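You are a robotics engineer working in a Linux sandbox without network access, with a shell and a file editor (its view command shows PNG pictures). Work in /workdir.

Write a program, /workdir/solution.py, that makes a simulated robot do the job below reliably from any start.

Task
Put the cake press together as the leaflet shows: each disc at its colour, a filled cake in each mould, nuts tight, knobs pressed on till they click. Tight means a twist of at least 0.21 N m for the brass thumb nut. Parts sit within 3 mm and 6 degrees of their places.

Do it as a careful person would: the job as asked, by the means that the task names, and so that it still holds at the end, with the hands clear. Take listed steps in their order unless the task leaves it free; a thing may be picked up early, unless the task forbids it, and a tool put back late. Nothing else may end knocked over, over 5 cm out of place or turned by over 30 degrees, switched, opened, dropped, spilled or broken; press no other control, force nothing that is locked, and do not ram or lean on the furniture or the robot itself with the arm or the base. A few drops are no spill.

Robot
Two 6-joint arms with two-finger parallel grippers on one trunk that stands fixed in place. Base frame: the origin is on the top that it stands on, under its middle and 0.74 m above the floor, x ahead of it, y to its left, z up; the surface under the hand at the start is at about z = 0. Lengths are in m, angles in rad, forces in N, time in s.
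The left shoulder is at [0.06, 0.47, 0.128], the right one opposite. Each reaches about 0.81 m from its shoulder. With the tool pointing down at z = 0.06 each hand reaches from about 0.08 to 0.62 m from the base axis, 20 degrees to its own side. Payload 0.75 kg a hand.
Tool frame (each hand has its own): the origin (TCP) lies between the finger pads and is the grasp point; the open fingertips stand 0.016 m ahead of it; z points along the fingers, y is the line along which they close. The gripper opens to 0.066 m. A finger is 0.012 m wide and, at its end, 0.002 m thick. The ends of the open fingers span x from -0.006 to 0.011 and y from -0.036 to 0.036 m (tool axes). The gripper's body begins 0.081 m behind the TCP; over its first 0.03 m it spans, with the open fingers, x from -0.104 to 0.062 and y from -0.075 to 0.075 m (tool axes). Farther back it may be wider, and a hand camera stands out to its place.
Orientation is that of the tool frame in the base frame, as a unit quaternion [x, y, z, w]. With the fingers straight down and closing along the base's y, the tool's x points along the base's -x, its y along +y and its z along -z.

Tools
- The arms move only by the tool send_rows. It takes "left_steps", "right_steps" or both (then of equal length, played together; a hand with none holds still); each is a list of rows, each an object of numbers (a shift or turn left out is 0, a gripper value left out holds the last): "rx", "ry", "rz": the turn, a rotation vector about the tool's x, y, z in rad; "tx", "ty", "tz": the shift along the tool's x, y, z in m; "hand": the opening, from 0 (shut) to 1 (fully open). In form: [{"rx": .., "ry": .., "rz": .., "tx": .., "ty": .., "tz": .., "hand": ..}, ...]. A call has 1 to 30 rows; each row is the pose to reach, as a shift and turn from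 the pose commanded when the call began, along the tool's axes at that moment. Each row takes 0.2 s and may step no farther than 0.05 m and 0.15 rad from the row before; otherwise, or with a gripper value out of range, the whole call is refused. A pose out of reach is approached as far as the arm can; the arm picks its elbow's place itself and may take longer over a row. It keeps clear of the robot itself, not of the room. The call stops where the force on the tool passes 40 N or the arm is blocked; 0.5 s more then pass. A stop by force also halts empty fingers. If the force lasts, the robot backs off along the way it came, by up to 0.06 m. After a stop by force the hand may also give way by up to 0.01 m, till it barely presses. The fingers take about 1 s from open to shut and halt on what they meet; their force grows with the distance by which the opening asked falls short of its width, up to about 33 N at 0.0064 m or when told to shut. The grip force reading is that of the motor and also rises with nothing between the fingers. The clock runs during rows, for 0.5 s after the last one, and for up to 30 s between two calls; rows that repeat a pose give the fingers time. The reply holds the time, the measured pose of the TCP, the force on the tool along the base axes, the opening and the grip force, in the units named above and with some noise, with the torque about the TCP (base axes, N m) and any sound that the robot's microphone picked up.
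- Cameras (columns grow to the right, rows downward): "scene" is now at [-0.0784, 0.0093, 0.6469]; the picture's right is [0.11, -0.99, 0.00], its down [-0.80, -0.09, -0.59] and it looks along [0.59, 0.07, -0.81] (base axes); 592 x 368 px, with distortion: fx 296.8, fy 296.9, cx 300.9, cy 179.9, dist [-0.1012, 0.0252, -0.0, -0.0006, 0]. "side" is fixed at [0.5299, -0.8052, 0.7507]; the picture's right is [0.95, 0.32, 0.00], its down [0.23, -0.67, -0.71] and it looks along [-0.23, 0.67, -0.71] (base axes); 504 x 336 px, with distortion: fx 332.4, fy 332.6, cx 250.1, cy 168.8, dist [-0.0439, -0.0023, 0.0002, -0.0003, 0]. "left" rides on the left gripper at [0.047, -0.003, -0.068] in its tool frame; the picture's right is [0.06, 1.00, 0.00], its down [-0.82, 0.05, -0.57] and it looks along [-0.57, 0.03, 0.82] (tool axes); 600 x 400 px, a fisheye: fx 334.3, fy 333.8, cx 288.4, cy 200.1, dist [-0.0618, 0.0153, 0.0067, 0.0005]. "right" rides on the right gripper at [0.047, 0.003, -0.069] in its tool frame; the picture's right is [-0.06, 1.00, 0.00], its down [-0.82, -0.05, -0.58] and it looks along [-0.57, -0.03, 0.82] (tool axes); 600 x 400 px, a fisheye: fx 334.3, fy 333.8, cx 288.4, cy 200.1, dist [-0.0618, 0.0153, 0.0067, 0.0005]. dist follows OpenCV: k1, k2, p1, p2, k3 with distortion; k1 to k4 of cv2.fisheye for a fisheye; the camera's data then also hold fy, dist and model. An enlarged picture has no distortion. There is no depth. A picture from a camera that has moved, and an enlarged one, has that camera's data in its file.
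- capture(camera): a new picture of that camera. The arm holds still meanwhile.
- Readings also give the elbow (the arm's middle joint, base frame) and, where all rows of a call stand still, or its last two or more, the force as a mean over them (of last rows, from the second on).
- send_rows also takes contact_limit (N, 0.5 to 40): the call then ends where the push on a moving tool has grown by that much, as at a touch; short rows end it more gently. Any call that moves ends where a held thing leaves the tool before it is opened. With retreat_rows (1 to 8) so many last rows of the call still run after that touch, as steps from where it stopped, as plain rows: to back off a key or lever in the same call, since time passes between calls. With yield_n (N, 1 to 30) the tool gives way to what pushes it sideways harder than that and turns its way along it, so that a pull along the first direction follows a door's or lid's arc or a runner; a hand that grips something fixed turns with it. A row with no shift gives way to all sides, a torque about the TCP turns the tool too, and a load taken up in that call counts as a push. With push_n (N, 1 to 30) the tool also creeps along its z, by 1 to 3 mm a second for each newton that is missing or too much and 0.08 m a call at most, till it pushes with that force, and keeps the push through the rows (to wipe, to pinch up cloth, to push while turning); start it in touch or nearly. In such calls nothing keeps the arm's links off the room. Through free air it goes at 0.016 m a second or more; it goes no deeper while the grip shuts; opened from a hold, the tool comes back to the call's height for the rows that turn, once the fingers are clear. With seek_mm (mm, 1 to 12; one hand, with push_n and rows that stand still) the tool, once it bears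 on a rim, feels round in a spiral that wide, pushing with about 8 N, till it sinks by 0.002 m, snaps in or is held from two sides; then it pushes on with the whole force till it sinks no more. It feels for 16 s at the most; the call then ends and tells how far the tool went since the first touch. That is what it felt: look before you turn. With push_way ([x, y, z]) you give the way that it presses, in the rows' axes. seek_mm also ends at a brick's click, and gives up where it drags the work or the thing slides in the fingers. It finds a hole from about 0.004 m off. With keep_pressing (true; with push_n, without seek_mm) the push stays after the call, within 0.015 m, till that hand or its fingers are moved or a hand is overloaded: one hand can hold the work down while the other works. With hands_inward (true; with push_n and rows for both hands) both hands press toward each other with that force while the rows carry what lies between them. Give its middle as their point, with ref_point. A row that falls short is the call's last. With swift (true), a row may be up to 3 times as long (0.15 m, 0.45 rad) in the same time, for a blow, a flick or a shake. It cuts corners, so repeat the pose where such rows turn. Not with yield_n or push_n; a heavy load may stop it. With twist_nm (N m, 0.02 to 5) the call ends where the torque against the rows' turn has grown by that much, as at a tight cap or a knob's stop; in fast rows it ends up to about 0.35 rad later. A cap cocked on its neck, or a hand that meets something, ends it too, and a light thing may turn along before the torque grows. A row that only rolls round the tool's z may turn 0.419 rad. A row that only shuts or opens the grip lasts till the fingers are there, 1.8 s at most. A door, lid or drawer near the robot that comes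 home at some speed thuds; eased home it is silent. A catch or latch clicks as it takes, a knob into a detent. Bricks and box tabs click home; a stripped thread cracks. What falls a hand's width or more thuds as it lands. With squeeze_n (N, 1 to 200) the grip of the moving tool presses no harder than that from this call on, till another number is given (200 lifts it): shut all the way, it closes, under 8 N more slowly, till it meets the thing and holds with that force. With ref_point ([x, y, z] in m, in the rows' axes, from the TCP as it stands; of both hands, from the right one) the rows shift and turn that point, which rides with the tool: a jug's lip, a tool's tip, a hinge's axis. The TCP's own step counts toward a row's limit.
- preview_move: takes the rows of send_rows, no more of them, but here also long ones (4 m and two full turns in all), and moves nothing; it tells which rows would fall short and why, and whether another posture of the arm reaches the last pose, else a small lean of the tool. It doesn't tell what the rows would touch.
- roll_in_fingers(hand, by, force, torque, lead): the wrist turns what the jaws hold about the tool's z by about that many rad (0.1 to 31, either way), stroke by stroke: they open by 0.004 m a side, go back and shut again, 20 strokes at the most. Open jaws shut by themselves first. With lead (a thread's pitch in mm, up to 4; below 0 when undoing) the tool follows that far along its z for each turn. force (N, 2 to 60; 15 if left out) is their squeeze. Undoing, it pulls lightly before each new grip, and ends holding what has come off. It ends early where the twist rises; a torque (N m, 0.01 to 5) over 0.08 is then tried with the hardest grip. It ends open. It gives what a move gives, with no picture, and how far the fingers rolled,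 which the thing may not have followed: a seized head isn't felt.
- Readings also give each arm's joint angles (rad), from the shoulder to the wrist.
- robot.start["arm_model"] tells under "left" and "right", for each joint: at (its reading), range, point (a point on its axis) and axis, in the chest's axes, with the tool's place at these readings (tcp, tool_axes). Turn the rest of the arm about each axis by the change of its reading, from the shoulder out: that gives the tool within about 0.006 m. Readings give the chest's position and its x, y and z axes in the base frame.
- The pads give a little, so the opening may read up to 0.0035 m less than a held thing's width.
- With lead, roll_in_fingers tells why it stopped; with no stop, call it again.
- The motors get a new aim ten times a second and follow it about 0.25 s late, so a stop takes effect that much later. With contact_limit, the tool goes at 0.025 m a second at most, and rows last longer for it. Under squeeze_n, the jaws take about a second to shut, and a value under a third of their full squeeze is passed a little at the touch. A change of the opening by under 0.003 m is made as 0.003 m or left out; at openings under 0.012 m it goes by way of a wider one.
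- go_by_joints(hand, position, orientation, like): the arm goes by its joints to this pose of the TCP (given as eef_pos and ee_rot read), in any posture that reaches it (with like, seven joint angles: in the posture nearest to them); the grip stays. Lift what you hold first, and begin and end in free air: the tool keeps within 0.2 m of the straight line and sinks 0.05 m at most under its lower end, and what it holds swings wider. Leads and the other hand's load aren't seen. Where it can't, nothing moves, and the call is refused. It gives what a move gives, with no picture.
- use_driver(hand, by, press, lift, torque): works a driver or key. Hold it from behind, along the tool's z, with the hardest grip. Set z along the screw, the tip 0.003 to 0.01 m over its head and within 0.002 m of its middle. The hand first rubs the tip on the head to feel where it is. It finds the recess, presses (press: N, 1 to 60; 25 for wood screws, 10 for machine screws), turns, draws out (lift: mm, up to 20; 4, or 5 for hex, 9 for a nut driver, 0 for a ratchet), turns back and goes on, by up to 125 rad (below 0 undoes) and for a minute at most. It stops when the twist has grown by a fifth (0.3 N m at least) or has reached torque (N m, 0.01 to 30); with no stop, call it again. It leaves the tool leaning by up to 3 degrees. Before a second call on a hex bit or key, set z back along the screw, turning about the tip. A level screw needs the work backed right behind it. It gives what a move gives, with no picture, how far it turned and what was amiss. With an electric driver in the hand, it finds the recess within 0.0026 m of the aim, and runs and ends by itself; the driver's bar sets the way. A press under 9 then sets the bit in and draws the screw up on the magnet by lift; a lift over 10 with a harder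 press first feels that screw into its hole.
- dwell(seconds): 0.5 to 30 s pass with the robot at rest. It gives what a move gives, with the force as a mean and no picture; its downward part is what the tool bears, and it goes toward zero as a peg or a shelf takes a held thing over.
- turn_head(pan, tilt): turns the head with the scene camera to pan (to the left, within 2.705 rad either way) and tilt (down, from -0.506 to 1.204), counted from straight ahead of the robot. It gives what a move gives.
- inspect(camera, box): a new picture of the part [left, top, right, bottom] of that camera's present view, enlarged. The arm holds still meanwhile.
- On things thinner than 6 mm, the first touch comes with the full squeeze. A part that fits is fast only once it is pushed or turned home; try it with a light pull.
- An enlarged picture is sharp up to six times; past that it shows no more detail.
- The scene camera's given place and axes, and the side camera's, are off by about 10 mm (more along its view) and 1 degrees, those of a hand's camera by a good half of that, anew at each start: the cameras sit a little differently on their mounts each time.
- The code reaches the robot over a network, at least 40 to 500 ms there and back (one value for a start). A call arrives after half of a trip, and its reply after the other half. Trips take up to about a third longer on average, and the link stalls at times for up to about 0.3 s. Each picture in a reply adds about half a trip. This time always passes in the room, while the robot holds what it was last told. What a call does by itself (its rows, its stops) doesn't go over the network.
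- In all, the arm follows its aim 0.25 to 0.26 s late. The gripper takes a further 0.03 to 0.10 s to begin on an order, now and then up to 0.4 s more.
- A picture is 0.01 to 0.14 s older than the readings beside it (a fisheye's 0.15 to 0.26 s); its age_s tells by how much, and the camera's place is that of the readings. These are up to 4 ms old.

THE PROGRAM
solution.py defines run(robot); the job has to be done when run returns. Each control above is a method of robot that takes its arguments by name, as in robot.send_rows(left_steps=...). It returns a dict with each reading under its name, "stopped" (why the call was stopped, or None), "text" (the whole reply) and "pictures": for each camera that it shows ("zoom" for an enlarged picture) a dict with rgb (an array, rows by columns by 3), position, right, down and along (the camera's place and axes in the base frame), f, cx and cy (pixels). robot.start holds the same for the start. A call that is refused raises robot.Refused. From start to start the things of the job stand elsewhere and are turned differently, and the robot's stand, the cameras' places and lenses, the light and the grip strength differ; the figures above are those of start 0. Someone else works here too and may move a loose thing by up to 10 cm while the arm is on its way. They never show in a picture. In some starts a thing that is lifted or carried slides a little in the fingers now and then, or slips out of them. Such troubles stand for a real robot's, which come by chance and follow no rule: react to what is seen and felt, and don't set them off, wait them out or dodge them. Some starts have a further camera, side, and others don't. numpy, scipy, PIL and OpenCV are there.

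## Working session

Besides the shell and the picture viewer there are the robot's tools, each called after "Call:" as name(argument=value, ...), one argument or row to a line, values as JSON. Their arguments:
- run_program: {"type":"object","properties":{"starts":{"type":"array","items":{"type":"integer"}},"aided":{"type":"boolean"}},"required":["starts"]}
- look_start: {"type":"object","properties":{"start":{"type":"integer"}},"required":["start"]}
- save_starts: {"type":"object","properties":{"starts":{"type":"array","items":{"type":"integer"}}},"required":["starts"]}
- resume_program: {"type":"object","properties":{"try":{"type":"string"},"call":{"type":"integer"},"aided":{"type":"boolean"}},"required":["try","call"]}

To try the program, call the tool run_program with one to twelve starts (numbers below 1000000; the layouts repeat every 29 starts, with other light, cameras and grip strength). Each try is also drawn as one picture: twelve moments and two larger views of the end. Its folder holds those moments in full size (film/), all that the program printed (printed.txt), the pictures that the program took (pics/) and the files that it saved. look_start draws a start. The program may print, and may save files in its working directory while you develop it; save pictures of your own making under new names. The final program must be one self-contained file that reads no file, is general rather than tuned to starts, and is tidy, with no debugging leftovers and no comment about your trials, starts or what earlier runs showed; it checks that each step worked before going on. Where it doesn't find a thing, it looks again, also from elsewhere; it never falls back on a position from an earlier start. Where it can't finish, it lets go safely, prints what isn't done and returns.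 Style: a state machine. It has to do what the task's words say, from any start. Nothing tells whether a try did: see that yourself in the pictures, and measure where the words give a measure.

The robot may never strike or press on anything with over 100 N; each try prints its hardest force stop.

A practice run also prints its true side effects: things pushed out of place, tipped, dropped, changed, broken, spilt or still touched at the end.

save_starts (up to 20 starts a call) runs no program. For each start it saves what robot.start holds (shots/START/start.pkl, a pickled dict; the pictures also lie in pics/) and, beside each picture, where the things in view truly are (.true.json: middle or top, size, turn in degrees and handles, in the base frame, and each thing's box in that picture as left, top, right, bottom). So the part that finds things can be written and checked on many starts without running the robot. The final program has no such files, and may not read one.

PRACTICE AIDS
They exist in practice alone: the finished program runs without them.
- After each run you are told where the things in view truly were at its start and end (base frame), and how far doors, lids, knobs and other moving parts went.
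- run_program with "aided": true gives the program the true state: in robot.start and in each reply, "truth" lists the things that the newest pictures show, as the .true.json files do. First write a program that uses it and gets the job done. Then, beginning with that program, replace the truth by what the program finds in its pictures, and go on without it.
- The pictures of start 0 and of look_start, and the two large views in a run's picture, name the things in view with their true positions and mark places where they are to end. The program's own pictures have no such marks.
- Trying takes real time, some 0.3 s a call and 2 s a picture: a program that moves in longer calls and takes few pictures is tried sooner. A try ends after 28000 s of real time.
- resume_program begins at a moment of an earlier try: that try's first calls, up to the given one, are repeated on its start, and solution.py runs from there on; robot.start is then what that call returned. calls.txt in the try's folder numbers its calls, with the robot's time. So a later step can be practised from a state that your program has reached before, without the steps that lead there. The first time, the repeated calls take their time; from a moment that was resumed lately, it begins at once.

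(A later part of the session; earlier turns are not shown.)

```bash
cd /workdir; cat src/70_machine.py | head -520
```

```text
# ---------------------------------------------------------------------------
# The state machine
# ---------------------------------------------------------------------------

State = Enum("State", """
    CLEAR_VIEW SURVEY CALIBRATE SEARCH
    CHOOSE APPROACH GRASP CARRY ALIGN ENTER LOWER SET_DOWN RELEASE VERIFY CENTRE ACCEPT
    SINK_CAKE VIEW_CAKE VERIFY_CAKE LEVEL_CAKE CENTRE_CAKE
    SCREW TIGHTEN
    BRACE_ROD PRESS
    INSPECT RECOVER GIVE_UP DONE
""")

HEAD_TILT = 1.09
# Where a hand looks at the plate from to learn its geometry: x, y to its own side, z, pitch, roll.
LOOKOUTS = ((0.28, 0.36, 0.26, 0.0, 0.0), (0.43, 0.30, 0.21, 0.0, 0.25), (0.45, 0.14, 0.20, 0.2, 0.0),
            (0.30, 0.17, 0.27, 0.3, -0.25), (0.14, 0.24, 0.20, 0.0, 0.2), (0.16, 0.06, 0.23, 0.2, -0.2),
            (0.20, -0.03, 0.19, 0.0, 0.0))
JOBS = [(kind, index) for kind in KINDS for index in range(len(kind.places))]
PATIENCE = 8            # setbacks with one part before giving up
NUDGES = 5              # tries to centre a part that has play
PITCH = 0.00125
WRIST_FRICTION = 0.06   # N m of the torque reading that do not reach the nut
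TIGHT = 0.21
AIMED_TORQUE = 0.27


def park_pose(arm):
    return pose(DOWNWARD, (0.28, 0.5 * arm.side, 0.288))


class Assembly:
    """Each state is the method of its name, and returns the next state."""

    def __init__(self, robot):
        self.robot = robot
        self.bench = Bench(robot)
        self.arms = [Arm(robot, hand) for hand in SHOULDERS]
        self.arm = None        # the arm at work; the other one is parked, or braces a rod
        self.job = None        # the kind of part and the index of the place that is being filled
        self.transfer = None
        self.stance = None
        self.grasped = None    # the held part as it sat when the fingers closed
        self.brace = None
        self.tight = False
        self.setbacks = Counter()   # for each job
        self.failures = Counter()   # for each grip, in the present job
        self.nudges = 0
        self.state = State.CLEAR_VIEW

    def step(self):
        try:
            self.state = getattr(self, self.state.name.lower())()
        except (Setback, self.robot.Refused) as trouble:
            print(f"Setback in {self.state.name}: {trouble}")
            self.setbacks[self.job] += 1
            if self.transfer:
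                self.failures[self.transfer.grip, self.transfer.pick.arm] += 1
            self.state = State.RECOVER if self.setbacks[self.job] < PATIENCE + 3 else State.GIVE_UP

    # -- Helpers -------------------------------------------------------------

    @property
    def fastened(self):
        return self.arm.clicked if self.job[0] is KNOB else self.tight

    def nudge(self, complaint):
        """Counts one more small correction; too many of them are a setback."""
        self.nudges = (self.nudges + 1) % (NUDGES + 1)
        if not self.nudges:
            raise Setback(complaint)

    def travel(self, arm, goal, legs=3):
        """Takes the tool up, across and down to the goal, or so many legs of that way."""
        hands = [Thing(GRIPPER, other.tool) for other in self.arms if other is not arm]
        arm.relax()
        arm.follow(np.vstack(plan_way(arm, goal, self.bench.things + hands)[:legs]))

    def use(self, arm):
        """Parks the arm at work, unless it is this one."""
        if self.arm not in (arm, None):
            self.travel(self.arm, park_pose(self.arm))
        self.arm = arm

    def lookouts(self):
        """Takes the arm at work round the plate, and yields a picture from each side."""
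        arm = self.arm
        for x, y, z, pitch, roll in LOOKOUTS:
            place = np.array([x, y * arm.side, z])
            way = self.bench.plate.place - place
            turn = Rotation.from_euler("ZYX", (np.arctan2(way[1], way[0]), pitch, roll * arm.side))
            self.travel(arm, pose(turn.as_matrix() @ DOWNWARD, place))
            yield arm.look()

    def find_part(self):
        """Measures the part that is to be taken and moves the stance with it. Tells whether it rests as thought."""
        part, long = self.transfer.part, self.transfer.part.kind is BAR
        view, others = self.arm.look(), self.bench.all_but(part)
        trials = twists(x=span(0.008, 0.001), y=span(0.008, 0.001), rz=span(8 * DEG * part.on_side, 4 * DEG))
        if long:
            trials = twists(x=span(0.008, 0.001), y=span(0.12, 0.002), rz=span(3 * DEG, DEG))
        seen = measure(part, view, (0.01, 0.01 + 0.1 * long, 0.0005, 0, 0, 0.1 * (long or part.on_side)), others,
                       rotation(yaw_of(part.frame) * UP), trials=trials, tries=3)
        seen = sharpened(seen, view)
        if seen.match < SURE and part.kind.rests:
            turned = best_pose(part, view, others)
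            if turned.match > max(seen.match + 0.08, 0.5):
                seen = turned
        if seen.match < 0.4 or length(seen.centre - part.centre) > 0.015:
            self.bench.loose.remove(part)
            self.bench.ghosts.append(part)
            raise Setback(f"the {part.kind.name} is not where it was")
        turn = difference(seen.frame, part.frame)[3:] if long else np.cross(part.axis, seen.axis)
        as_thought = seen.axis @ part.axis > 0.98 and abs(seen.centre[2] - part.centre[2]) < 0.003
        frame = nudged(part.frame, np.r_[seen.place - part.place, turn]) if as_thought else seen.frame
        self.stance = replace(self.stance, way=frame @ inverse(part.frame) @ self.stance.way)
        part.frame = frame
        return as_thought

    def find_held(self, view):
        """Measures how the part sits in the fingers. Tells whether it was made out."""
        arm, kind, tool = self.arm, self.arm.held.kind, self.arm.tool
        if arm.empty:
            raise Setback(f"the {kind.name} has slipped out of the fingers")
        part = part_in_fingers(self.grasped.moved(tool), view, tool)
        if part.match > 0.4 and arm.grips(self.transfer.grip.width):
            arm.held = part.moved(inverse(tool))
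            return True
        if self.transfer.final:
            raise Setback(f"the {kind.name} is not in the fingers as it was")
        return False

    def tool_over(self, seat, height):
        """The tool's pose that holds the part at a height over its seat, turned as it is to rest there."""
        yaw = yaw_of(inverse(seat) @ self.arm.tool @ self.arm.held.frame)
        if self.arm.held.kind is BAR:
            yaw = np.pi * round(yaw / np.pi)
        return shifted(seat, height * UP) @ upright(0, 0, 0, yaw) @ inverse(self.arm.held.frame)

    def receiver(self):
        """The seated part that the held one has to go onto, if there is one."""
        kind, index = self.job
        below = {MOULD: DISC, CAKE: MOULD, PLUNGER: MOULD}.get(kind)
        return self.bench.seated.get((below, index)) if self.transfer.final else None

    def find_receiver(self, view):
        receiver = self.receiver()
        if receiver:
            others = self.bench.fixtures + ([self.arm.held.moved(self.arm.tool)] if self.arm.held else [])
            seen = measure(receiver, view, (0.001, 0.001, 0, 0, 0, 0), others,
                           trials=twists(x=span(0.002, 0.0005), y=span(0.002, 0.0005)))
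            if seen.match > 0.6 and length(seen.place[:2] - self.transfer.goal[:2, 3]) < 0.003:
                receiver.frame = seen.frame

    def aim_point(self):
        """Where the held part has to go."""
        goal, receiver = self.transfer.goal.copy(), self.receiver()
        if receiver:
            goal[:2, 3] = receiver.place[:2]
        if self.job[0] is BAR and self.transfer.final:
            rods = [self.bench.strays(self.bench.seated[PLUNGER, index], index)[1] for index in range(len(STATIONS))]
            goal[:2, 3] += (np.min(rods, 0) + np.max(rods, 0)) / 2
        if self.brace:
            clamp = self.brace.arm.tool
            goal[:3, 3] = apply(clamp, apply(inverse(clamp), goal[:3, 3]) * (1, 0, 1))
        return goal

    def fingertips_at(self, place):
        """The tool's pose, turned as in the present stance, that has the fingertips at a place."""
        return pose(self.stance.tool[:3, :3], place) @ pose(place=-TIP_MIDDLE)

    def hand_over(self):
        """Notes that the held part now rests where it is."""
        part = self.transfer.part = replace(self.arm.held.moved(self.arm.tool), shape=self.arm.held.kind.shape)
        self.bench.loose.append(part)
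        self.arm.held = None

    def regrip_nut(self, forward=0.0):
        """Lets go of the nut, rolls the wrist back and centres on it. Returns its height over its seat."""
        arm, nut, seat = self.arm, self.transfer.part, self.transfer.goal
        arm.open(NUT.width + 0.01)
        arm.roll(arm.limits[0, 5] + 0.03 - arm.joints[5], 0.4)
        seen = nut_on_stud(nut, seat, arm.look())
        if seen.match < 0.45:
            nut.match = 0
            raise Setback("the nut is not seen on its stud")
        nut.frame = seen.frame
        if nut.tilt > COCKED:
            raise Setback("the nut hangs askew on its stud")
        arm.settle(upright(*nut.place, yaw_of(arm.tool) + np.pi) @ upright(forward, 0) @ Grip(NUT).tool, 0.8 * MM, 3)
        return nut.place[2] - seat[2, 3]

    def withdraw_brace(self):
        if self.brace:
            arm = self.brace.arm
            arm.open(self.brace.opening)
            self.travel(self.arm, park_pose(self.arm))
            arm.relax()
            if length(difference(arm.tool, self.brace.tool)[:3]) < 0.03:
                arm.follow(arm.joints_for(self.brace.way[1:]))
            self.travel(arm, park_pose(arm))
            self.brace = None

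    def find_placed(self):
        """The part that has just been set down, as the best of up to three pictures shows it."""
        arm, part, goal, final = self.arm, self.transfer.part, self.transfer.goal, self.transfer.final
        kind = part.kind
        perch = kind.perch * (final and not self.fastened)
        tilt = 0.02 * (kind in (PLUNGER, BAR))
        spread = (0.003, 0.003, 0.002 * final, tilt, tilt, 0.02 * (kind is BAR or part.on_side))
        trials = twists(x=span(0.005, 0.001), y=span(0.005, 0.001), z=span(perch / 2, 0.001))
        part.frame = pose(goal[:3, :3], (*part.place[:2], goal[2, 3] + perch / 2))
        sights = []
        while len(sights) < 3:
            if sights:
                arm.follow(climb(arm, arm.tool, arm.tool[2, 3] + 0.02))
            sights.append(measure(part, arm.look(), spread, self.bench.things, trials=trials, tries=3))
            if sights[-1].match > 0.55 and sights[-1].place[2] < goal[2, 3] + perch + 0.002:
                return sights[-1]
        return best_of(sights)

    # -- States --------------------------------------------------------------

    def clear_view(self):
        for arm in self.arms:
            arm.read(self.robot.go_by_joints(hand=arm.hand, position=park_pose(arm)[:3, 3].tolist(),
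                                             orientation=[0, 1, 0, 0]))
        self.robot.turn_head(pan=0.0, tilt=HEAD_TILT)
        return State.SURVEY

    def survey(self):
        bench = self.bench
        first = bench.plate is None
        self.use(None)
        plan = bench.overview()
        bench.loose = [part for part in bench.loose
                       if (part.match and bench.on_plate(part)) or bench.confirms(plan, part)]
        if first:
            bench.read_marks(plan)
            bench.find_leaflet(plan)
        bench.take_stock(plan)
        if first:
            bench.find_tray()
        return State.CALIBRATE

    def calibrate(self):
        for arm in self.arms[::-1]:
            if len(arm.geometry.sightings) >= 5:
                continue
            self.use(arm)
            pictures = []
            for opening in (0.02, FULL_OPENING):
                arm.open(opening)
                pictures.append((arm.capture(), arm.opening))
            arm.geometry.learn_mount(pictures)
            for view in self.lookouts():
                limit = (9 if len(arm.geometry.sightings) < 1 else 3) * DEG
                trials = twists(rx=span(limit, 0.5 * DEG), ry=span(limit, 0.5 * DEG),
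                                rz=span(limit / 2, 1.5 * DEG), z=span(limit / 12, 0.012))
                landmarks = [self.bench.plate, *self.bench.loose]
                motion, match, covariance = register(landmarks, view, view.camera, [0.02] * 3 + [0.1] * 3,
                                                     self.bench.things, trials, 3, 3)
                if match > 0.5:
                    arm.geometry.learn(arm.readings, inverse(motion) @ view.camera, covariance)
            if len(arm.geometry.sightings) < 5:
                raise Setback(f"the {arm.hand} hand's camera did not make out the table")
        return State.SEARCH

    def search(self):
        """Looks with the hands for whatever the head has not found."""
        for arm in self.arms:
            if not self.bench.complete:
                self.use(arm)
                for view in itertools.chain([arm.look()], self.lookouts()):
                    self.bench.take_stock(from_above([view]))
                    if self.bench.complete:
                        break
        return State.CHOOSE

    def choose(self):
        bench = self.bench
        jobs = [job for job in JOBS if job not in bench.seated]
        if not jobs:
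            return State.INSPECT
        kind, index = self.job = jobs[0]
        if self.setbacks[self.job] >= PATIENCE:
            return State.GIVE_UP
        parts = [part for part in bench.loose if part.kind is kind]
        if kind is DISC:
            parts = [part for part in parts
                     if np.argmin([hue_gap(part.colour, mark) for mark in bench.marks]) == index]
        if kind is CAKE and self.transfer and self.transfer.part in parts and bench.on_plate(self.transfer.part):
            return State.VIEW_CAKE
        self.transfer = parts and plan_transfer(self.arms, bench, parts, index, self.failures)
        if not self.transfer:
            raise Setback(f"no {kind.name} can be taken")
        return State.APPROACH

    def approach(self):
        self.stance = self.transfer.pick
        self.use(self.stance.arm)
        self.arm.open(self.stance.opening)
        self.travel(self.arm, self.stance.gate)
        if self.transfer.final and perched(self.transfer.part, self.transfer.goal):
            return State.VERIFY
        if self.find_part():
            self.arm.settle(shifted(self.stance.gate, (0.005 - HOVER) * UP), 1.2 * MM)
            if self.find_part():
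                return State.GRASP
        self.setbacks[self.job] += 1
        return State.CHOOSE

    def grasp(self):
        arm, part = self.arm, self.transfer.part
        arm.settle(self.stance.tool, 0.8 * MM)
        arm.shut(part.kind.squeeze)
        if not arm.grips(self.transfer.grip.width):
            raise Setback(f"the fingers missed the {part.kind.name}")
        self.bench.loose.remove(part)
        if part.kind is CAKE:
            part = replace(part, shape=HELD_CAKE, frame=upright(*part.place, yaw_of(arm.tool)))
        arm.held = self.grasped = part.moved(inverse(arm.tool))
        arm.held.frame[1, 3] = 0
        arm.move_straight(shifted(arm.tool, 0.015 * UP))
        return State.BRACE_ROD if self.transfer.brace else State.CARRY

    def brace_rod(self):
        """The other hand clamps the rod and rests on the bar, so that the push on the knob stays off the cake."""
        self.travel(self.arm, park_pose(self.arm))
        stance = self.brace = self.transfer.brace
        arm = stance.arm
        arm.open(stance.opening)
        self.travel(arm, stance.gate)
        arm.move_straight(stance.way[1])
        arm.settle(stance.tool, 0.6 * MM)
        arm.sink_till_touch(0.008, 3)
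        arm.shut(200)
        if not arm.grips(PLUNGER.width):
            raise Setback("the fingers missed the plunger's rod")
        return State.CARRY if self.arm.held else State.APPROACH

    def carry(self):
        """Takes the part over its goal leg by leg, with a look before each at whether it has slid."""
        arm, transfer = self.arm, self.transfer
        for legs in (1, 2, 3):
            seen = self.find_held(arm.look())
            stance = place_stance(arm, transfer.grip, transfer.goal, transfer.final,
                                  with_brace(self.bench.things, transfer.brace))
            if stance is None:
                raise Setback(f"the {arm.held.kind.name} cannot be set down as it is held")
            self.stance = stance
            if legs == 3 and not seen:
                return State.SET_DOWN
            self.travel(arm, stance.gate, legs)
        return State.ALIGN

    def align(self):
        arm, kind, final = self.arm, self.arm.held.kind, self.transfer.final
        for _ in range(1 + final):
            view = arm.look()
            if not self.find_held(view):
                return State.SET_DOWN
            self.find_receiver(view)
            arm.settle(self.tool_over(self.aim_point(), (kind.entry - kind.seat) * final + 0.003),
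                       (0.5 if final else 2) * MM)
        if final and kind is CAKE:
            return State.SINK_CAKE
        return State.ENTER if final and kind.halts else State.LOWER

    def set_down(self):
        """Feels the way down to the table with a part that is not made out in the fingers."""
        arm = self.arm
        arm.sink_till_touch(arm.tool[2, 3] - self.stance.tool[2, 3])
        self.hand_over()
        return State.RELEASE

    def enter(self):
        """Eases the part onto what takes it, a little aside after each catch, and then centres them together."""
        arm, kind = self.arm, self.arm.held.kind
        aside = rotation(GOLDEN_ANGLE * self.nudges * UP) @ (MM * bool(self.nudges), 0, 0)
        for height in np.subtract(kind.halts, kind.seat):
            goal = shifted(self.tool_over(self.aim_point(), height), aside)
            arm.settle(goal, 0.6 * MM, 2)
            if arm.tool[2, 3] - goal[2, 3] > 0.003:
                self.nudge(f"the {kind.name} keeps catching on the way down")
                return State.ALIGN
        self.nudges = 0
        arm.settle(self.tool_over(self.transfer.goal, height), 0.5 * MM, 3)
        return State.LOWER

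    def lower(self):
        arm, kind, final = self.arm, self.arm.held.kind, self.transfer.final
        goal = self.tool_over(self.transfer.goal if kind.halts else self.aim_point(), kind.perch * final - 0.001)
        arm.move_straight(goal)
        if arm.tool[2, 3] - goal[2, 3] > 0.003:
            if not final:
                return State.SET_DOWN
            arm.settle(goal, 1.5 * MM, 3)
        if arm.tool[2, 3] - goal[2, 3] > 0.004:
            raise Setback(f"the {kind.name} does not go down into its place")
        self.hand_over()
        return State.RELEASE

    def release(self):
        arm, part = self.arm, self.transfer.part
        arm.open(self.stance.opening)
        arm.follow(climb(arm, arm.tool, part.place[2] + part.kind.height + TIP + 0.015))
        if self.brace and self.fastened:
            self.brace.arm.open(self.brace.opening)
        return State.VERIFY

    def verify(self):
        if self.job[0] is NUT and self.transfer.final and not self.fastened:
            return State.SCREW
        part, seen = self.transfer.part, self.find_placed()
        kind, error = part.kind, seen.place - self.transfer.goal[:3, 3]
        if seen.match > 0.35:
            part.frame = seen.frame
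        if not self.fastened:
            if seen.match <= 0.35:
                part.match = 0
                raise Setback(f"the {kind.name} is not where it was put")
            if not self.transfer.final:
                return State.CHOOSE
            if length(error[:2]) > 0.005 or error[2] > kind.perch + 0.004:
                raise Setback(f"the {kind.name} does not sit in its place")
            if kind is KNOB:
                return State.PRESS if self.brace else State.BRACE_ROD
        askew = seen.match > 0.5 and length(self.bench.strays(part, self.job[1])).max() > kind.leeway
        return State.CENTRE if askew and self.nudges < NUDGES else State.ACCEPT

    def sink_cake(self):
        """Lets go of the cake as low as the fingers can open in the mould, so that it has no room to turn over."""
        arm, goal = self.arm, self.tool_over(self.aim_point(), 0)
        goal[2, 3] += CAKE.entry - 0.0055 - apply(goal, FINGER_BALLS[:, :3])[:, 2].min()
        arm.settle(goal, 0.8 * MM, 3)
        for _ in range(4):
            arm.open(arm.opening + 0.0025)
            arm.shut(CAKE.squeeze)
            if arm.opening < CAKE.width / 2:
                self.hand_over()
                arm.follow(climb(arm, arm.tool, arm.tool[2, 3] + 0.025))
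                return State.VIEW_CAKE
            goal[2, 3] = arm.tool[2, 3] + 0.0015
            arm.move_straight(goal)
        raise Setback("the cake does not leave the fingers")

    def view_cake(self):
        """Brings the hand that can look into the mould most steeply over it."""
        mould = self.receiver()
        stance = easiest_pick(self.arms, mould, self.bench.all_but(mould, self.transfer.part))
        if stance is None:
            raise Setback("no hand gets over the mould")
        self.stance = stance
        self.use(stance.arm)
        self.arm.open(stance.opening)
        self.travel(self.arm, shifted(stance.gate, 0.025 * UP))
        return State.VERIFY_CAKE

    def verify_cake(self):
        cake, mould, view = self.transfer.part, self.receiver(), self.arm.look()
        before = mould.frame
        self.find_receiver(view)
        self.stance = replace(self.stance, way=mould.frame @ inverse(before) @ self.stance.way)
        seen = cake_in(mould, view)
        if seen is None:
            self.bench.loose.remove(cake)
            raise Setback("there is no cake in the mould")
        cake.frame = seen.frame
        error = length(seen.place - self.transfer.goal[:3, 3])
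        if seen.match > 0.6 and error < (CAKE.leeway if self.nudges else 0.0008):
            return State.ACCEPT
        self.nudges += 1
        if self.nudges <= NUDGES:
            return State.LEVEL_CAKE if seen.match <= 0.6 and self.nudges % 2 else State.CENTRE_CAKE
        if seen.match > 0.5 and error < 0.003:
            return State.ACCEPT
        self.nudges = 0
        raise Setback("the cake does not lie right in its mould")

    def level_cake(self):
        """A cake that hangs askew in its mould looks off centre: the fingertips press that side down."""
        arm, cake, seat = self.arm, self.transfer.part, self.transfer.goal[:3, 3]
        top = self.fingertips_at(seat + 0.012 * unit(cake.place - seat) + (CAKE.height + 0.002) * UP)
        arm.open(0)
        for height in (0.035, 0, 0.035):
            arm.move_straight(shifted(top, height * UP))
        return State.VIEW_CAKE

    def centre_cake(self):
        """Takes the mould, which has some play on its disc, and pushes the cake inward with it from all sides."""
        arm, stance, mould, seat = self.arm, self.stance, self.receiver(), self.transfer.goal[:3, 3]
        way = unit(seat - self.transfer.part.place)
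        arm.settle(stance.tool, 0.8 * MM)
        arm.shut(200)
        arm.move_straight(shifted(stance.tool, 0.003 * UP))
        lifted = arm.tool
        for quarters in (2, 1, 3, 0):
            arm.push(lifted, (0.5 + self.nudges) * rotation(quarters * np.pi / 2 * UP) @ way)
        shift = (seat + 0.0006 * way - mould.place) * (1, 1, 0)
        mould.frame = shifted(mould.frame, shift)
        arm.settle(shifted(stance.tool, shift), 0.8 * MM, 3)
        arm.open(stance.opening)
        arm.move_straight(stance.gate)
        return State.VIEW_CAKE

    def screw(self):
        """Runs the nut down stroke by stroke till it meets the bar."""
        arm = self.arm
        for _ in range(16):
            near = self.regrip_nut() < PITCH + 0.0006
            arm.shut(200 if near else 12)
            angle = min(arm.limits[1, 5] - 0.03 - arm.joints[5], 4.4 if near else 6)
            reply = arm.roll(angle, 0.15 if near else 0.4, 0.8 * PITCH * angle / (2 * np.pi), twist_nm=0.07)
            if near and reply["stopped"]:
                return State.TIGHTEN
        raise Setback("the nut does not run down")
```

```bash
cd /workdir; sed -n 520,640p src/70_machine.py
```

```text
    def tighten(self):
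        """Twists on in small steps till the wrist reads enough torque, or the fingers slip round."""
        arm = self.arm
        self.regrip_nut(PAD[0])
        arm.shut(200)
        joints, torques, reached = arm.joints, [0.0, 0.0], 0.0
        while reached < AIMED_TORQUE and len(torques) < 50:
            joints[5] += 0.018
            torques.append(arm.send([arm.aim(joints, 0)] * 2)[arm.hand + "_moment"][2] - WRIST_FRICTION)
            reached = max(reached, np.mean(torques[-3:]))
        if reached < TIGHT + 0.02:
            raise Setback("the nut is not tight yet")
        self.tight = True
        return State.RELEASE

    def press(self):
        """Bears down on the knob with the fingertips, harder and harder, till it is heard to snap on."""
        arm, knob = self.arm, self.transfer.part
        top = self.fingertips_at(knob.place + KNOB.height * UP)
        arm.open(0.013)
        arm.settle(shifted(top, 0.008 * UP), 0.6 * MM)
        arm.move_straight(shifted(top, 0.001 * UP))
        start = aim = arm.tool
        for force in range(5, 34, 2):
            if self.fastened or arm.tool[2, 3] < start[2, 3] - 0.007:
                break
            arm.push(aim, -force * UP)
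            aim = shifted(aim, difference(start, arm.tool)[:3] * (1, 1, 0))
        arm.move_straight(shifted(top, 0.015 * UP))
        if not self.fastened:
            raise Setback("the knob did not click")
        return State.RELEASE

    def centre(self):
        """Lifts a plunger a little, by its rod or its knob, and lets it down upright in the middle."""
        arm, part, tool = self.arm, self.transfer.part, self.stance.tool
        self.nudges += 1
        arm.settle(shifted(tool, (*self.bench.strays(part, self.job[1]).mean(0), 0)), 0.6 * MM)
        arm.shut(200)
        arm.settle(shifted(tool, 0.003 * UP), 0.5 * MM)
        return State.RELEASE

    def accept(self):
        self.withdraw_brace()
        self.bench.loose.remove(self.transfer.part)
        self.bench.seated[self.job] = self.transfer.part
        self.failures, self.nudges, self.tight = Counter(), 0, False
        for arm in self.arms:
            arm.clicked = False
        return State.CHOOSE

    def inspect(self):
        """A last look at the whole press, with the hands clear."""
        self.use(None)
        plan = self.bench.overview()
        for (kind, index), part in self.bench.seated.items():
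            if kind in (BAR, NUT, KNOB) and not self.bench.confirms(plan, part):
                print(f"Not confirmed by the last look: {kind.name} {index + 1}")
        return State.DONE

    def recover(self):
        """Tries again with a part that is still held, puts it back, or clears the hands for a new look."""
        arm, count = self.arm, self.setbacks[self.job]
        if arm is None:
            return State.SURVEY
        arm.relax()
        if arm.held and not arm.empty and not self.fastened:
            self.withdraw_brace()
            if count % 2 == 0 or count >= PATIENCE:
                goal = resting_place(self.arms, self.bench, self.transfer)
                self.transfer = replace(self.transfer, goal=goal, final=False, brace=None)
            return State.BRACE_ROD if self.transfer.brace else State.CARRY
        if arm.held and self.fastened:
            self.hand_over()
        arm.held = None
        if self.stance:
            arm.open(self.stance.opening)
        self.withdraw_brace()
        return State.ACCEPT if self.job and self.fastened else State.SURVEY

    def give_up(self):
        """Sets down what is held, clears the hands and tells what is not done."""
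        for arm in self.arms:
            with suppress(Setback, self.robot.Refused):
                if arm.held:
                    arm.sink_till_touch()
                    arm.open(self.stance.opening)
                    arm.held = None
        for clear in (self.withdraw_brace, partial(self.use, None)):
            with suppress(Setback, self.robot.Refused):
                clear()
        print("Not done:", ", ".join(f"{kind.name} {index + 1}" for kind, index in JOBS
                                     if (kind, index) not in self.bench.seated))
        return State.DONE


def run(robot):
    assembly = Assembly(robot)
    while assembly.state is not State.DONE:
        assembly.step()
```

```bash
cd /workdir; cat src/40_arm.py
```

```text
# ---------------------------------------------------------------------------
# The arms
# ---------------------------------------------------------------------------

UPPER_ARM = np.array([0.05955, 0.0, 0.3])
FOREARM = 0.3
HAND = 0.1997
REACH = 0.598
JOINT_LOW = np.array([-3.0, -1.75, 0.4, -3.0, 0.25, -2.98])
JOINT_HIGH = np.array([3.0, 1.19, 3.05, 3.0, 2.1, 2.98])
SIDEWAYS = np.array([0.0, 1.0, 0.0])
JOINT_AXES = np.array([UP, SIDEWAYS, SIDEWAYS, UP, SIDEWAYS, UP])
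LINKS = np.array([0 * UP, UPPER_ARM, FOREARM * UP, 0 * UP, 0 * UP, HAND * UP])
STIFFNESS = np.array([43.0, 265.0, 227.0, 78.0, 37.0, 10.4])       # N m for each rad off the aim
SOFTNESS = np.array([8.0, 2.8, 1.4, 8.0, 7.0, 20.0]) * 1e-3        # rad of sag for each N m of weight
PLAY = np.array([2.2, 11.0, 7.0, 2.2, 3.0, 4.5]) * 1e-3            # rad lost to friction
PLAY_UNDER_LOAD = np.array([0.0, 1.2, 0.0, 0.0, 0.0, 0.0]) * 1e-3  # more rad for each N m
DROOP = np.array([0.0, 2.0, 0.0, 0.0, 0.0, 0.0]) * 1e-3             # rad beyond the softness
FULL_OPENING = 0.066
LEAST_TURN = np.array([0.5, 0.8, 0.8, 1.2, 1.2, 2.0]) * 1e-3        # rad worth a push
ROW_KEYS = ("tx", "ty", "tz", "rx", "ry", "rz")


def turns_about(axis, angles):
    """The rotation matrices about one axis for an array of angles."""
    cross = np.cross(np.eye(3), axis)
    angles = np.asarray(angles)[..., None, None]
    return np.eye(3) + np.sin(angles) * cross + (1 - np.cos(angles)) * (cross @ cross)


def joint_frames(joints):
    """The frames of the six joints and of the tool, from the shoulder, for one posture or many."""
    joints = np.asarray(joints)
    frames = np.tile(np.eye(4), (*joints.shape[:-1], 7, 1, 1))
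    turn = np.eye(3)
    for index, (axis, link) in enumerate(zip(JOINT_AXES, LINKS)):
        turn = turn @ turns_about(axis, joints[..., index])
        frames[..., index, :3, :3] = frames[..., index + 1, :3, :3] = turn
        frames[..., index + 1, :3, 3] = frames[..., index, :3, 3] + turn @ link
    return frames


def joints_at(tool):
    """The joint angles, elbow up, for one or many poses of the tool from the shoulder."""
    x, y, z = np.moveaxis(tool[..., :3, 3] - HAND * tool[..., :3, 2], -1, 0)
    upper, crook = length(UPPER_ARM), np.arctan2(UPPER_ARM[0], UPPER_ARM[2])
    bend = np.arccos(np.clip((x * x + y * y + z * z - upper ** 2 - FOREARM ** 2) / (2 * upper * FOREARM), -1, 1))
    raised = np.arctan2(FOREARM * np.sin(bend), upper + FOREARM * np.cos(bend))
    waist, shoulder, elbow = np.arctan2(y, x), np.arctan2(np.hypot(x, y), z) - raised - crook, bend + crook
    rest = turns_about(SIDEWAYS, -shoulder - elbow) @ turns_about(UP, -waist) @ tool[..., :3, :3]
    return np.stack([waist, shoulder, elbow, np.arctan2(rest[..., 1, 2], rest[..., 0, 2]),
                     np.arccos(np.clip(rest[..., 2, 2], -1, 1)), np.arctan2(rest[..., 2, 1], -rest[..., 2, 0])], -1)


def levers(frames, point):
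    """How each joint's turn moves a point that rides on it."""
    axes = np.einsum("nij,nj->ni", frames[:6, :3, :3], JOINT_AXES)
    return np.cross(axes, point - frames[:6, :3, 3])


def gravity_torques(joints, load):
    """What the links' weight and a load at the tool (kg) ask of each joint."""
    frames = joint_frames(joints)
    places = frames[:, :3, 3]
    masses = ((0.8, 0.7 * places[2], 2),
              (0.74, places[2] + 0.63 * (places[4] - places[2]), 3),
              (0.9, apply(frames[6], [-0.012, 0, -0.1]), 6),
              (load, places[6], 6))
    torques = np.zeros(6)
    for mass, centre, count in masses:
        torques[:count] -= 9.81 * mass * levers(frames, centre)[:count, 2]
    return torques


class Setback(Exception):
    """A step did not have the result it should."""


def finger_edges(opening):
    """The edges of both fingers as the hand's camera sees them, in the tool's frame."""
    shape = Shape(1.0)
    corners = np.array([(18.5, 24.8, -36), (8.3, 1.9, 15.6), (8.3, 0, 15.8), (-1.7, 0, 15.8), (-20.6, 5.3, -37)])
    for side in (-1, 1):
        finger = (corners + (0, opening / MM / 2, 0)) * (1, side, 1)
        for start, end in zip(finger, finger[1:]):
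            shape.line(start, end)
    return shape


class Geometry:
    """Where an arm's tool and camera truly are for given readings, learnt from pictures.

    The errors are those of the camera's mount, the joints' zeros, their give under load
    and the shoulder's pose, six numbers each.
    """

    SPREAD = np.repeat([0.008, 0.012, 0.04, 0.04, 0.001, 0.003, 0.002, 0.003], 3)
    NOISE = np.repeat([0.0005, 0.002], 3)

    def __init__(self, shoulder, mount):
        self.shoulder, self.given_mount = shoulder, mount
        self.errors, self.expected = np.zeros(24), np.zeros(24)
        self.certainty = np.diag(1 / self.SPREAD)
        self.sightings = []

    @property
    def mount(self):
        return self.given_mount @ nudged(np.eye(4), self.errors[:6])

    @property
    def base(self):
        return nudged(self.shoulder, self.errors[18:])

    @property
    def zeros(self):
        return self.errors[6:12]

    def slack(self, joints, load):
        return self.zeros + self.errors[12:18] * gravity_torques(joints, load)

    def tool_at(self, joints, load):
        return self.base @ joint_frames(joints + self.slack(joints, load))[6]

    def readings_for(self, joints, load):
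        return joints - self.slack(joints, load)

    def learn_mount(self, pictures):
        """Finds the camera's mount from pictures of the fingers, each with their opening."""
        def placing(twist):
            return inverse(self.given_mount @ nudged(np.eye(4), twist))

        shapes = [(view, finger_edges(opening)) for view, opening in pictures]
        outlines = [Outline(view, shape.points, shape.tangents, placing) for view, shape in shapes]
        shifts = span(0.016, 0.001)
        trials = twists(x=shifts, y=shifts, z=span(0.03, 0.003))
        score = sum(outline.thinned(80).likeness(trials, 3) for outline in outlines)
        twist, covariance = fit(outlines, trials[score.argmax()], self.SPREAD[:6], (8, 6, 5, 4, 3, 2, 2, 2))
        if np.mean([outline.matched(twist).mean() for outline in outlines]) < 0.5:
            raise Setback("the fingers were not found in the hand's picture")
        self.errors[:6] = self.expected[:6] = twist
        self.certainty[:6, :6] = whitening(covariance + np.diag((self.NOISE / 10) ** 2))

    def learn(self, joints, camera, covariance):
        """Takes in one more measured pose of the camera."""
        self.sightings.append((joints, camera, whitening(covariance + np.diag(self.NOISE ** 2))))

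        def misfit(errors):
            self.errors = errors
            gaps = [weight @ difference(inverse(seen) @ self.tool_at(read, 0) @ self.mount, np.eye(4))
                    for read, seen, weight in self.sightings]
            return np.concatenate(gaps + [self.certainty @ (errors - self.expected)])

        self.errors = least_squares(misfit, self.errors, x_scale=self.SPREAD, max_nfev=6).x


def whitening(covariance):
    return np.linalg.inv(np.linalg.cholesky(covariance))


class Arm:
    """One arm. Its aims allow for sag and friction; its poses and joints are the true ones."""

    def __init__(self, robot, hand):
        self.robot, self.hand = robot, hand
        self.side = np.sign(SHOULDERS[hand][1])
        self.shoulder = upright(*np.array(SHOULDERS[hand]) * MM, 0.128)
        self.held = None      # a part, with its pose in the tool's frame
        self.command = None   # the pose last commanded, from the shoulder
        self.clicked = False  # whether it has heard something snap home
        self.read(robot.start)
        given = View(robot.start["pictures"][hand]).given
        self.geometry = Geometry(self.shoulder, inverse(self.shoulder @ self.read_pose) @ given)

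    def read(self, reply):
        matrix = Rotation.from_quat(reply[self.hand + "_ee_rot"]).as_matrix()
        self.read_pose = inverse(self.shoulder) @ pose(matrix, reply[self.hand + "_eef_pos"])
        coarse = np.delete(reply[self.hand + "_joint angles"], 2) * np.where(JOINT_AXES @ UP, -self.side, 1)
        frames = joint_frames(coarse)
        rest = self.read_pose[:3, 3] - frames[6, :3, 3]
        self.readings = coarse + np.linalg.lstsq(levers(frames, frames[6, :3, 3]).T, rest, rcond=0.02)[0]
        self.opening = reply[self.hand + "_gripper_width"]
        self.squeeze = reply[self.hand + "_gripper_force"]
        self.clicked |= any(sound in str(reply.get("heard")) for sound in ("snap", "click"))
        return reply

    @property
    def load(self):
        return self.held.kind.mass if self.held else 0.0

    @property
    def joints(self):
        return self.readings + self.geometry.slack(self.readings, self.load)

    @property
    def base(self):
        return self.geometry.base

    @property
    def limits(self):
        return np.array([JOINT_LOW, JOINT_HIGH]) + self.geometry.zeros

    @property
    def tool(self):
        return self.base @ joint_frames(self.joints)[6]

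    def joints_for(self, tool):
        return joints_at(inverse(self.base) @ tool)

    def aim(self, joints, sense):
        """The command that brings the joints there as they turn in the given senses."""
        readings = self.geometry.readings_for(joints, self.load)
        torques = gravity_torques(readings, self.load)
        play = PLAY + PLAY_UNDER_LOAD * np.abs(torques)
        return joint_frames(readings - DROOP - SOFTNESS * torques + sense * play)[6]

    def relax(self):
        """Commands the arm to stay where it is without pressing on anything."""
        aim = self.aim(self.joints, 0)
        goal = self.shoulder @ aim
        self.read(self.robot.go_by_joints(hand=self.hand, position=goal[:3, 3].tolist(),
                                          orientation=Rotation.from_matrix(goal[:3, :3]).as_quat().tolist()))
        self.command = aim

    def send(self, aims, opening=None, **options):
        """Sends one row for each aim; an aim of None holds the command."""
        if self.command is None:
            self.relax()
        rows = []
        for aim in aims:
            step = np.eye(4) if aim is None else inverse(self.command) @ aim
            rows.append(dict(zip(ROW_KEYS, difference(step, np.eye(4)).tolist())))
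            if opening is not None:
                rows[-1]["hand"] = float(np.clip(opening / FULL_OPENING, 0, 1))
        reply = self.read(self.robot.send_rows(**{self.hand + "_steps": rows}, **options))
        if reply["stopped"] or "push_n" in options or "out of reach" in reply["text"]:
            self.command = None
        elif aims[-1] is not None:
            self.command = aims[-1]
        return reply

    def follow(self, path):
        """Moves smoothly through joint angles that lie close together."""
        path = np.vstack([self.joints, np.clip(path, *self.limits)])
        tools = joint_frames(path)[:, 6]
        steps = np.array([difference(after, before) for before, after in zip(tools, tools[1:])])
        turns = np.abs(np.diff(path, axis=0))
        times = np.r_[0, np.cumsum(np.maximum.reduce([length(steps[:, :3]) / 0.022, length(steps[:, 3:]) / 0.075,
                                                      turns.max(1) / 0.075]) + 1e-9)]
        count = int(max(times[-1], 20 * np.sqrt(min(turns.sum(0).max(), 1)))) + 1
        if count > 28:
            half = np.searchsorted(times, times[-1] / 2)
            self.follow(path[1:half + 1])
            self.follow(path[half + 1:])
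            return
        share = np.linspace(0, 1, count + 1)
        rows = np.array([np.interp(share ** 2 * (3 - 2 * share) * times[-1], times, angles) for angles in path.T]).T
        senses = np.sign(np.diff(rows, axis=0)) * (turns.sum(0) > LEAST_TURN)
        aims = [self.aim(joints, sense) for joints, sense in zip(rows[1:], senses)]
        reply = self.send(aims + [aims[-1], self.aim(rows[-1], 0)], swift=True)
        if reply["stopped"]:
            raise Setback(f"the {self.hand} arm was stopped: {reply['stopped']}")

    def move_straight(self, goal):
        start = self.tool
        way = difference(goal, start)
        way[3:] *= np.abs(way[3:]) > 0.004
        count = int(max(length(way[:3]) / 0.01, length(way[3:]) / 0.03)) + 1
        self.follow([self.joints_for(nudged(start, way * (step + 1) / count)) for step in range(count)])

    def settle(self, goal, tolerance, tries=5):
        """Moves to the goal again and again till the tool is that close beside it."""
        for _ in range(tries):
            error = difference(goal, self.tool)
            if length(error[:2]) < tolerance and abs(error[2]) < tolerance + MM and length(error[3:]) < 0.012:
                return
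            self.move_straight(goal)
        error = difference(goal, self.tool)
        if length(error[:2]) > tolerance + 0.003 or abs(error[2]) > 0.008:
            raise Setback(f"the {self.hand} hand does not get where it should")

    def push(self, tool, force):
        """Pushes from that pose of the tool with about that force."""
        joints = self.joints_for(tool)
        frames = joint_frames(joints)
        torques = levers(frames, frames[6, :3, 3]) @ force
        sense = np.clip(torques / min(1, 0.3 * length(force)), -1, 1)
        return self.send([self.aim(joints + torques / STIFFNESS, sense)] * 3, swift=True)

    def sink_till_touch(self, depth=0.3, force=6):
        """Lets the tool sink under a light push till it rests on something, or by the depth."""
        start, sunk = self.tool, 0.0
        while sunk < depth:
            self.push(shifted(start, -sunk * UP), -force * UP)
            before, sunk = sunk, start[2, 3] - self.tool[2, 3]
            if sunk < before + MM:
                return

    def roll(self, angle, step, sink=0.0, **options):
        """Turns the last joint by the angle, a step in each row, while the tool sinks."""
        joints, count = self.joints, int(abs(angle) / step) + 1
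        turns = self.joints_for(shifted(self.tool, -sink * UP)) - joints
        turns[5] = angle
        sense = np.sign(turns) * (np.abs(turns) > LEAST_TURN)
        return self.send([self.aim(joints + turns * (row + 1) / count, sense) for row in range(count)],
                         swift=True, **options)

    def open(self, opening):
        self.send([None] * 2, opening, squeeze_n=200)

    def shut(self, force):
        self.send([None] * 4, 0.0, squeeze_n=force)

    @property
    def empty(self):
        """Whether shut fingers have met each other."""
        return self.opening < 0.002

    def grips(self, width):
        return 0.75 * width - 0.002 < self.opening < width + 0.002 and self.squeeze > 0.6

    def capture(self):
        return View(self.robot.capture(camera=self.hand)["pictures"][self.hand])

    def look(self):
        """A picture from the hand, with its true pose and the fingers masked."""
        view = self.capture()
        view.camera = self.tool @ self.geometry.mount
        points = finger_edges(self.opening).points
        mask = np.zeros(view.blocked.shape, np.uint8)
        for side in (-1, 1):
            finger = points[side * points[:, 1] > 0]
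            root = [(x, side * (self.opening / 2 + y), -0.055) for x in (-0.029, 0.027) for y in (0.005, 0.03)]
            pixels = view.project(apply(self.tool, np.vstack([finger, root])))
            cv2.fillConvexPoly(mask, cv2.convexHull(np.int32(pixels)), 1)
        view.blocked = cv2.dilate(mask, np.ones((11, 11))) > 0
        return view
```

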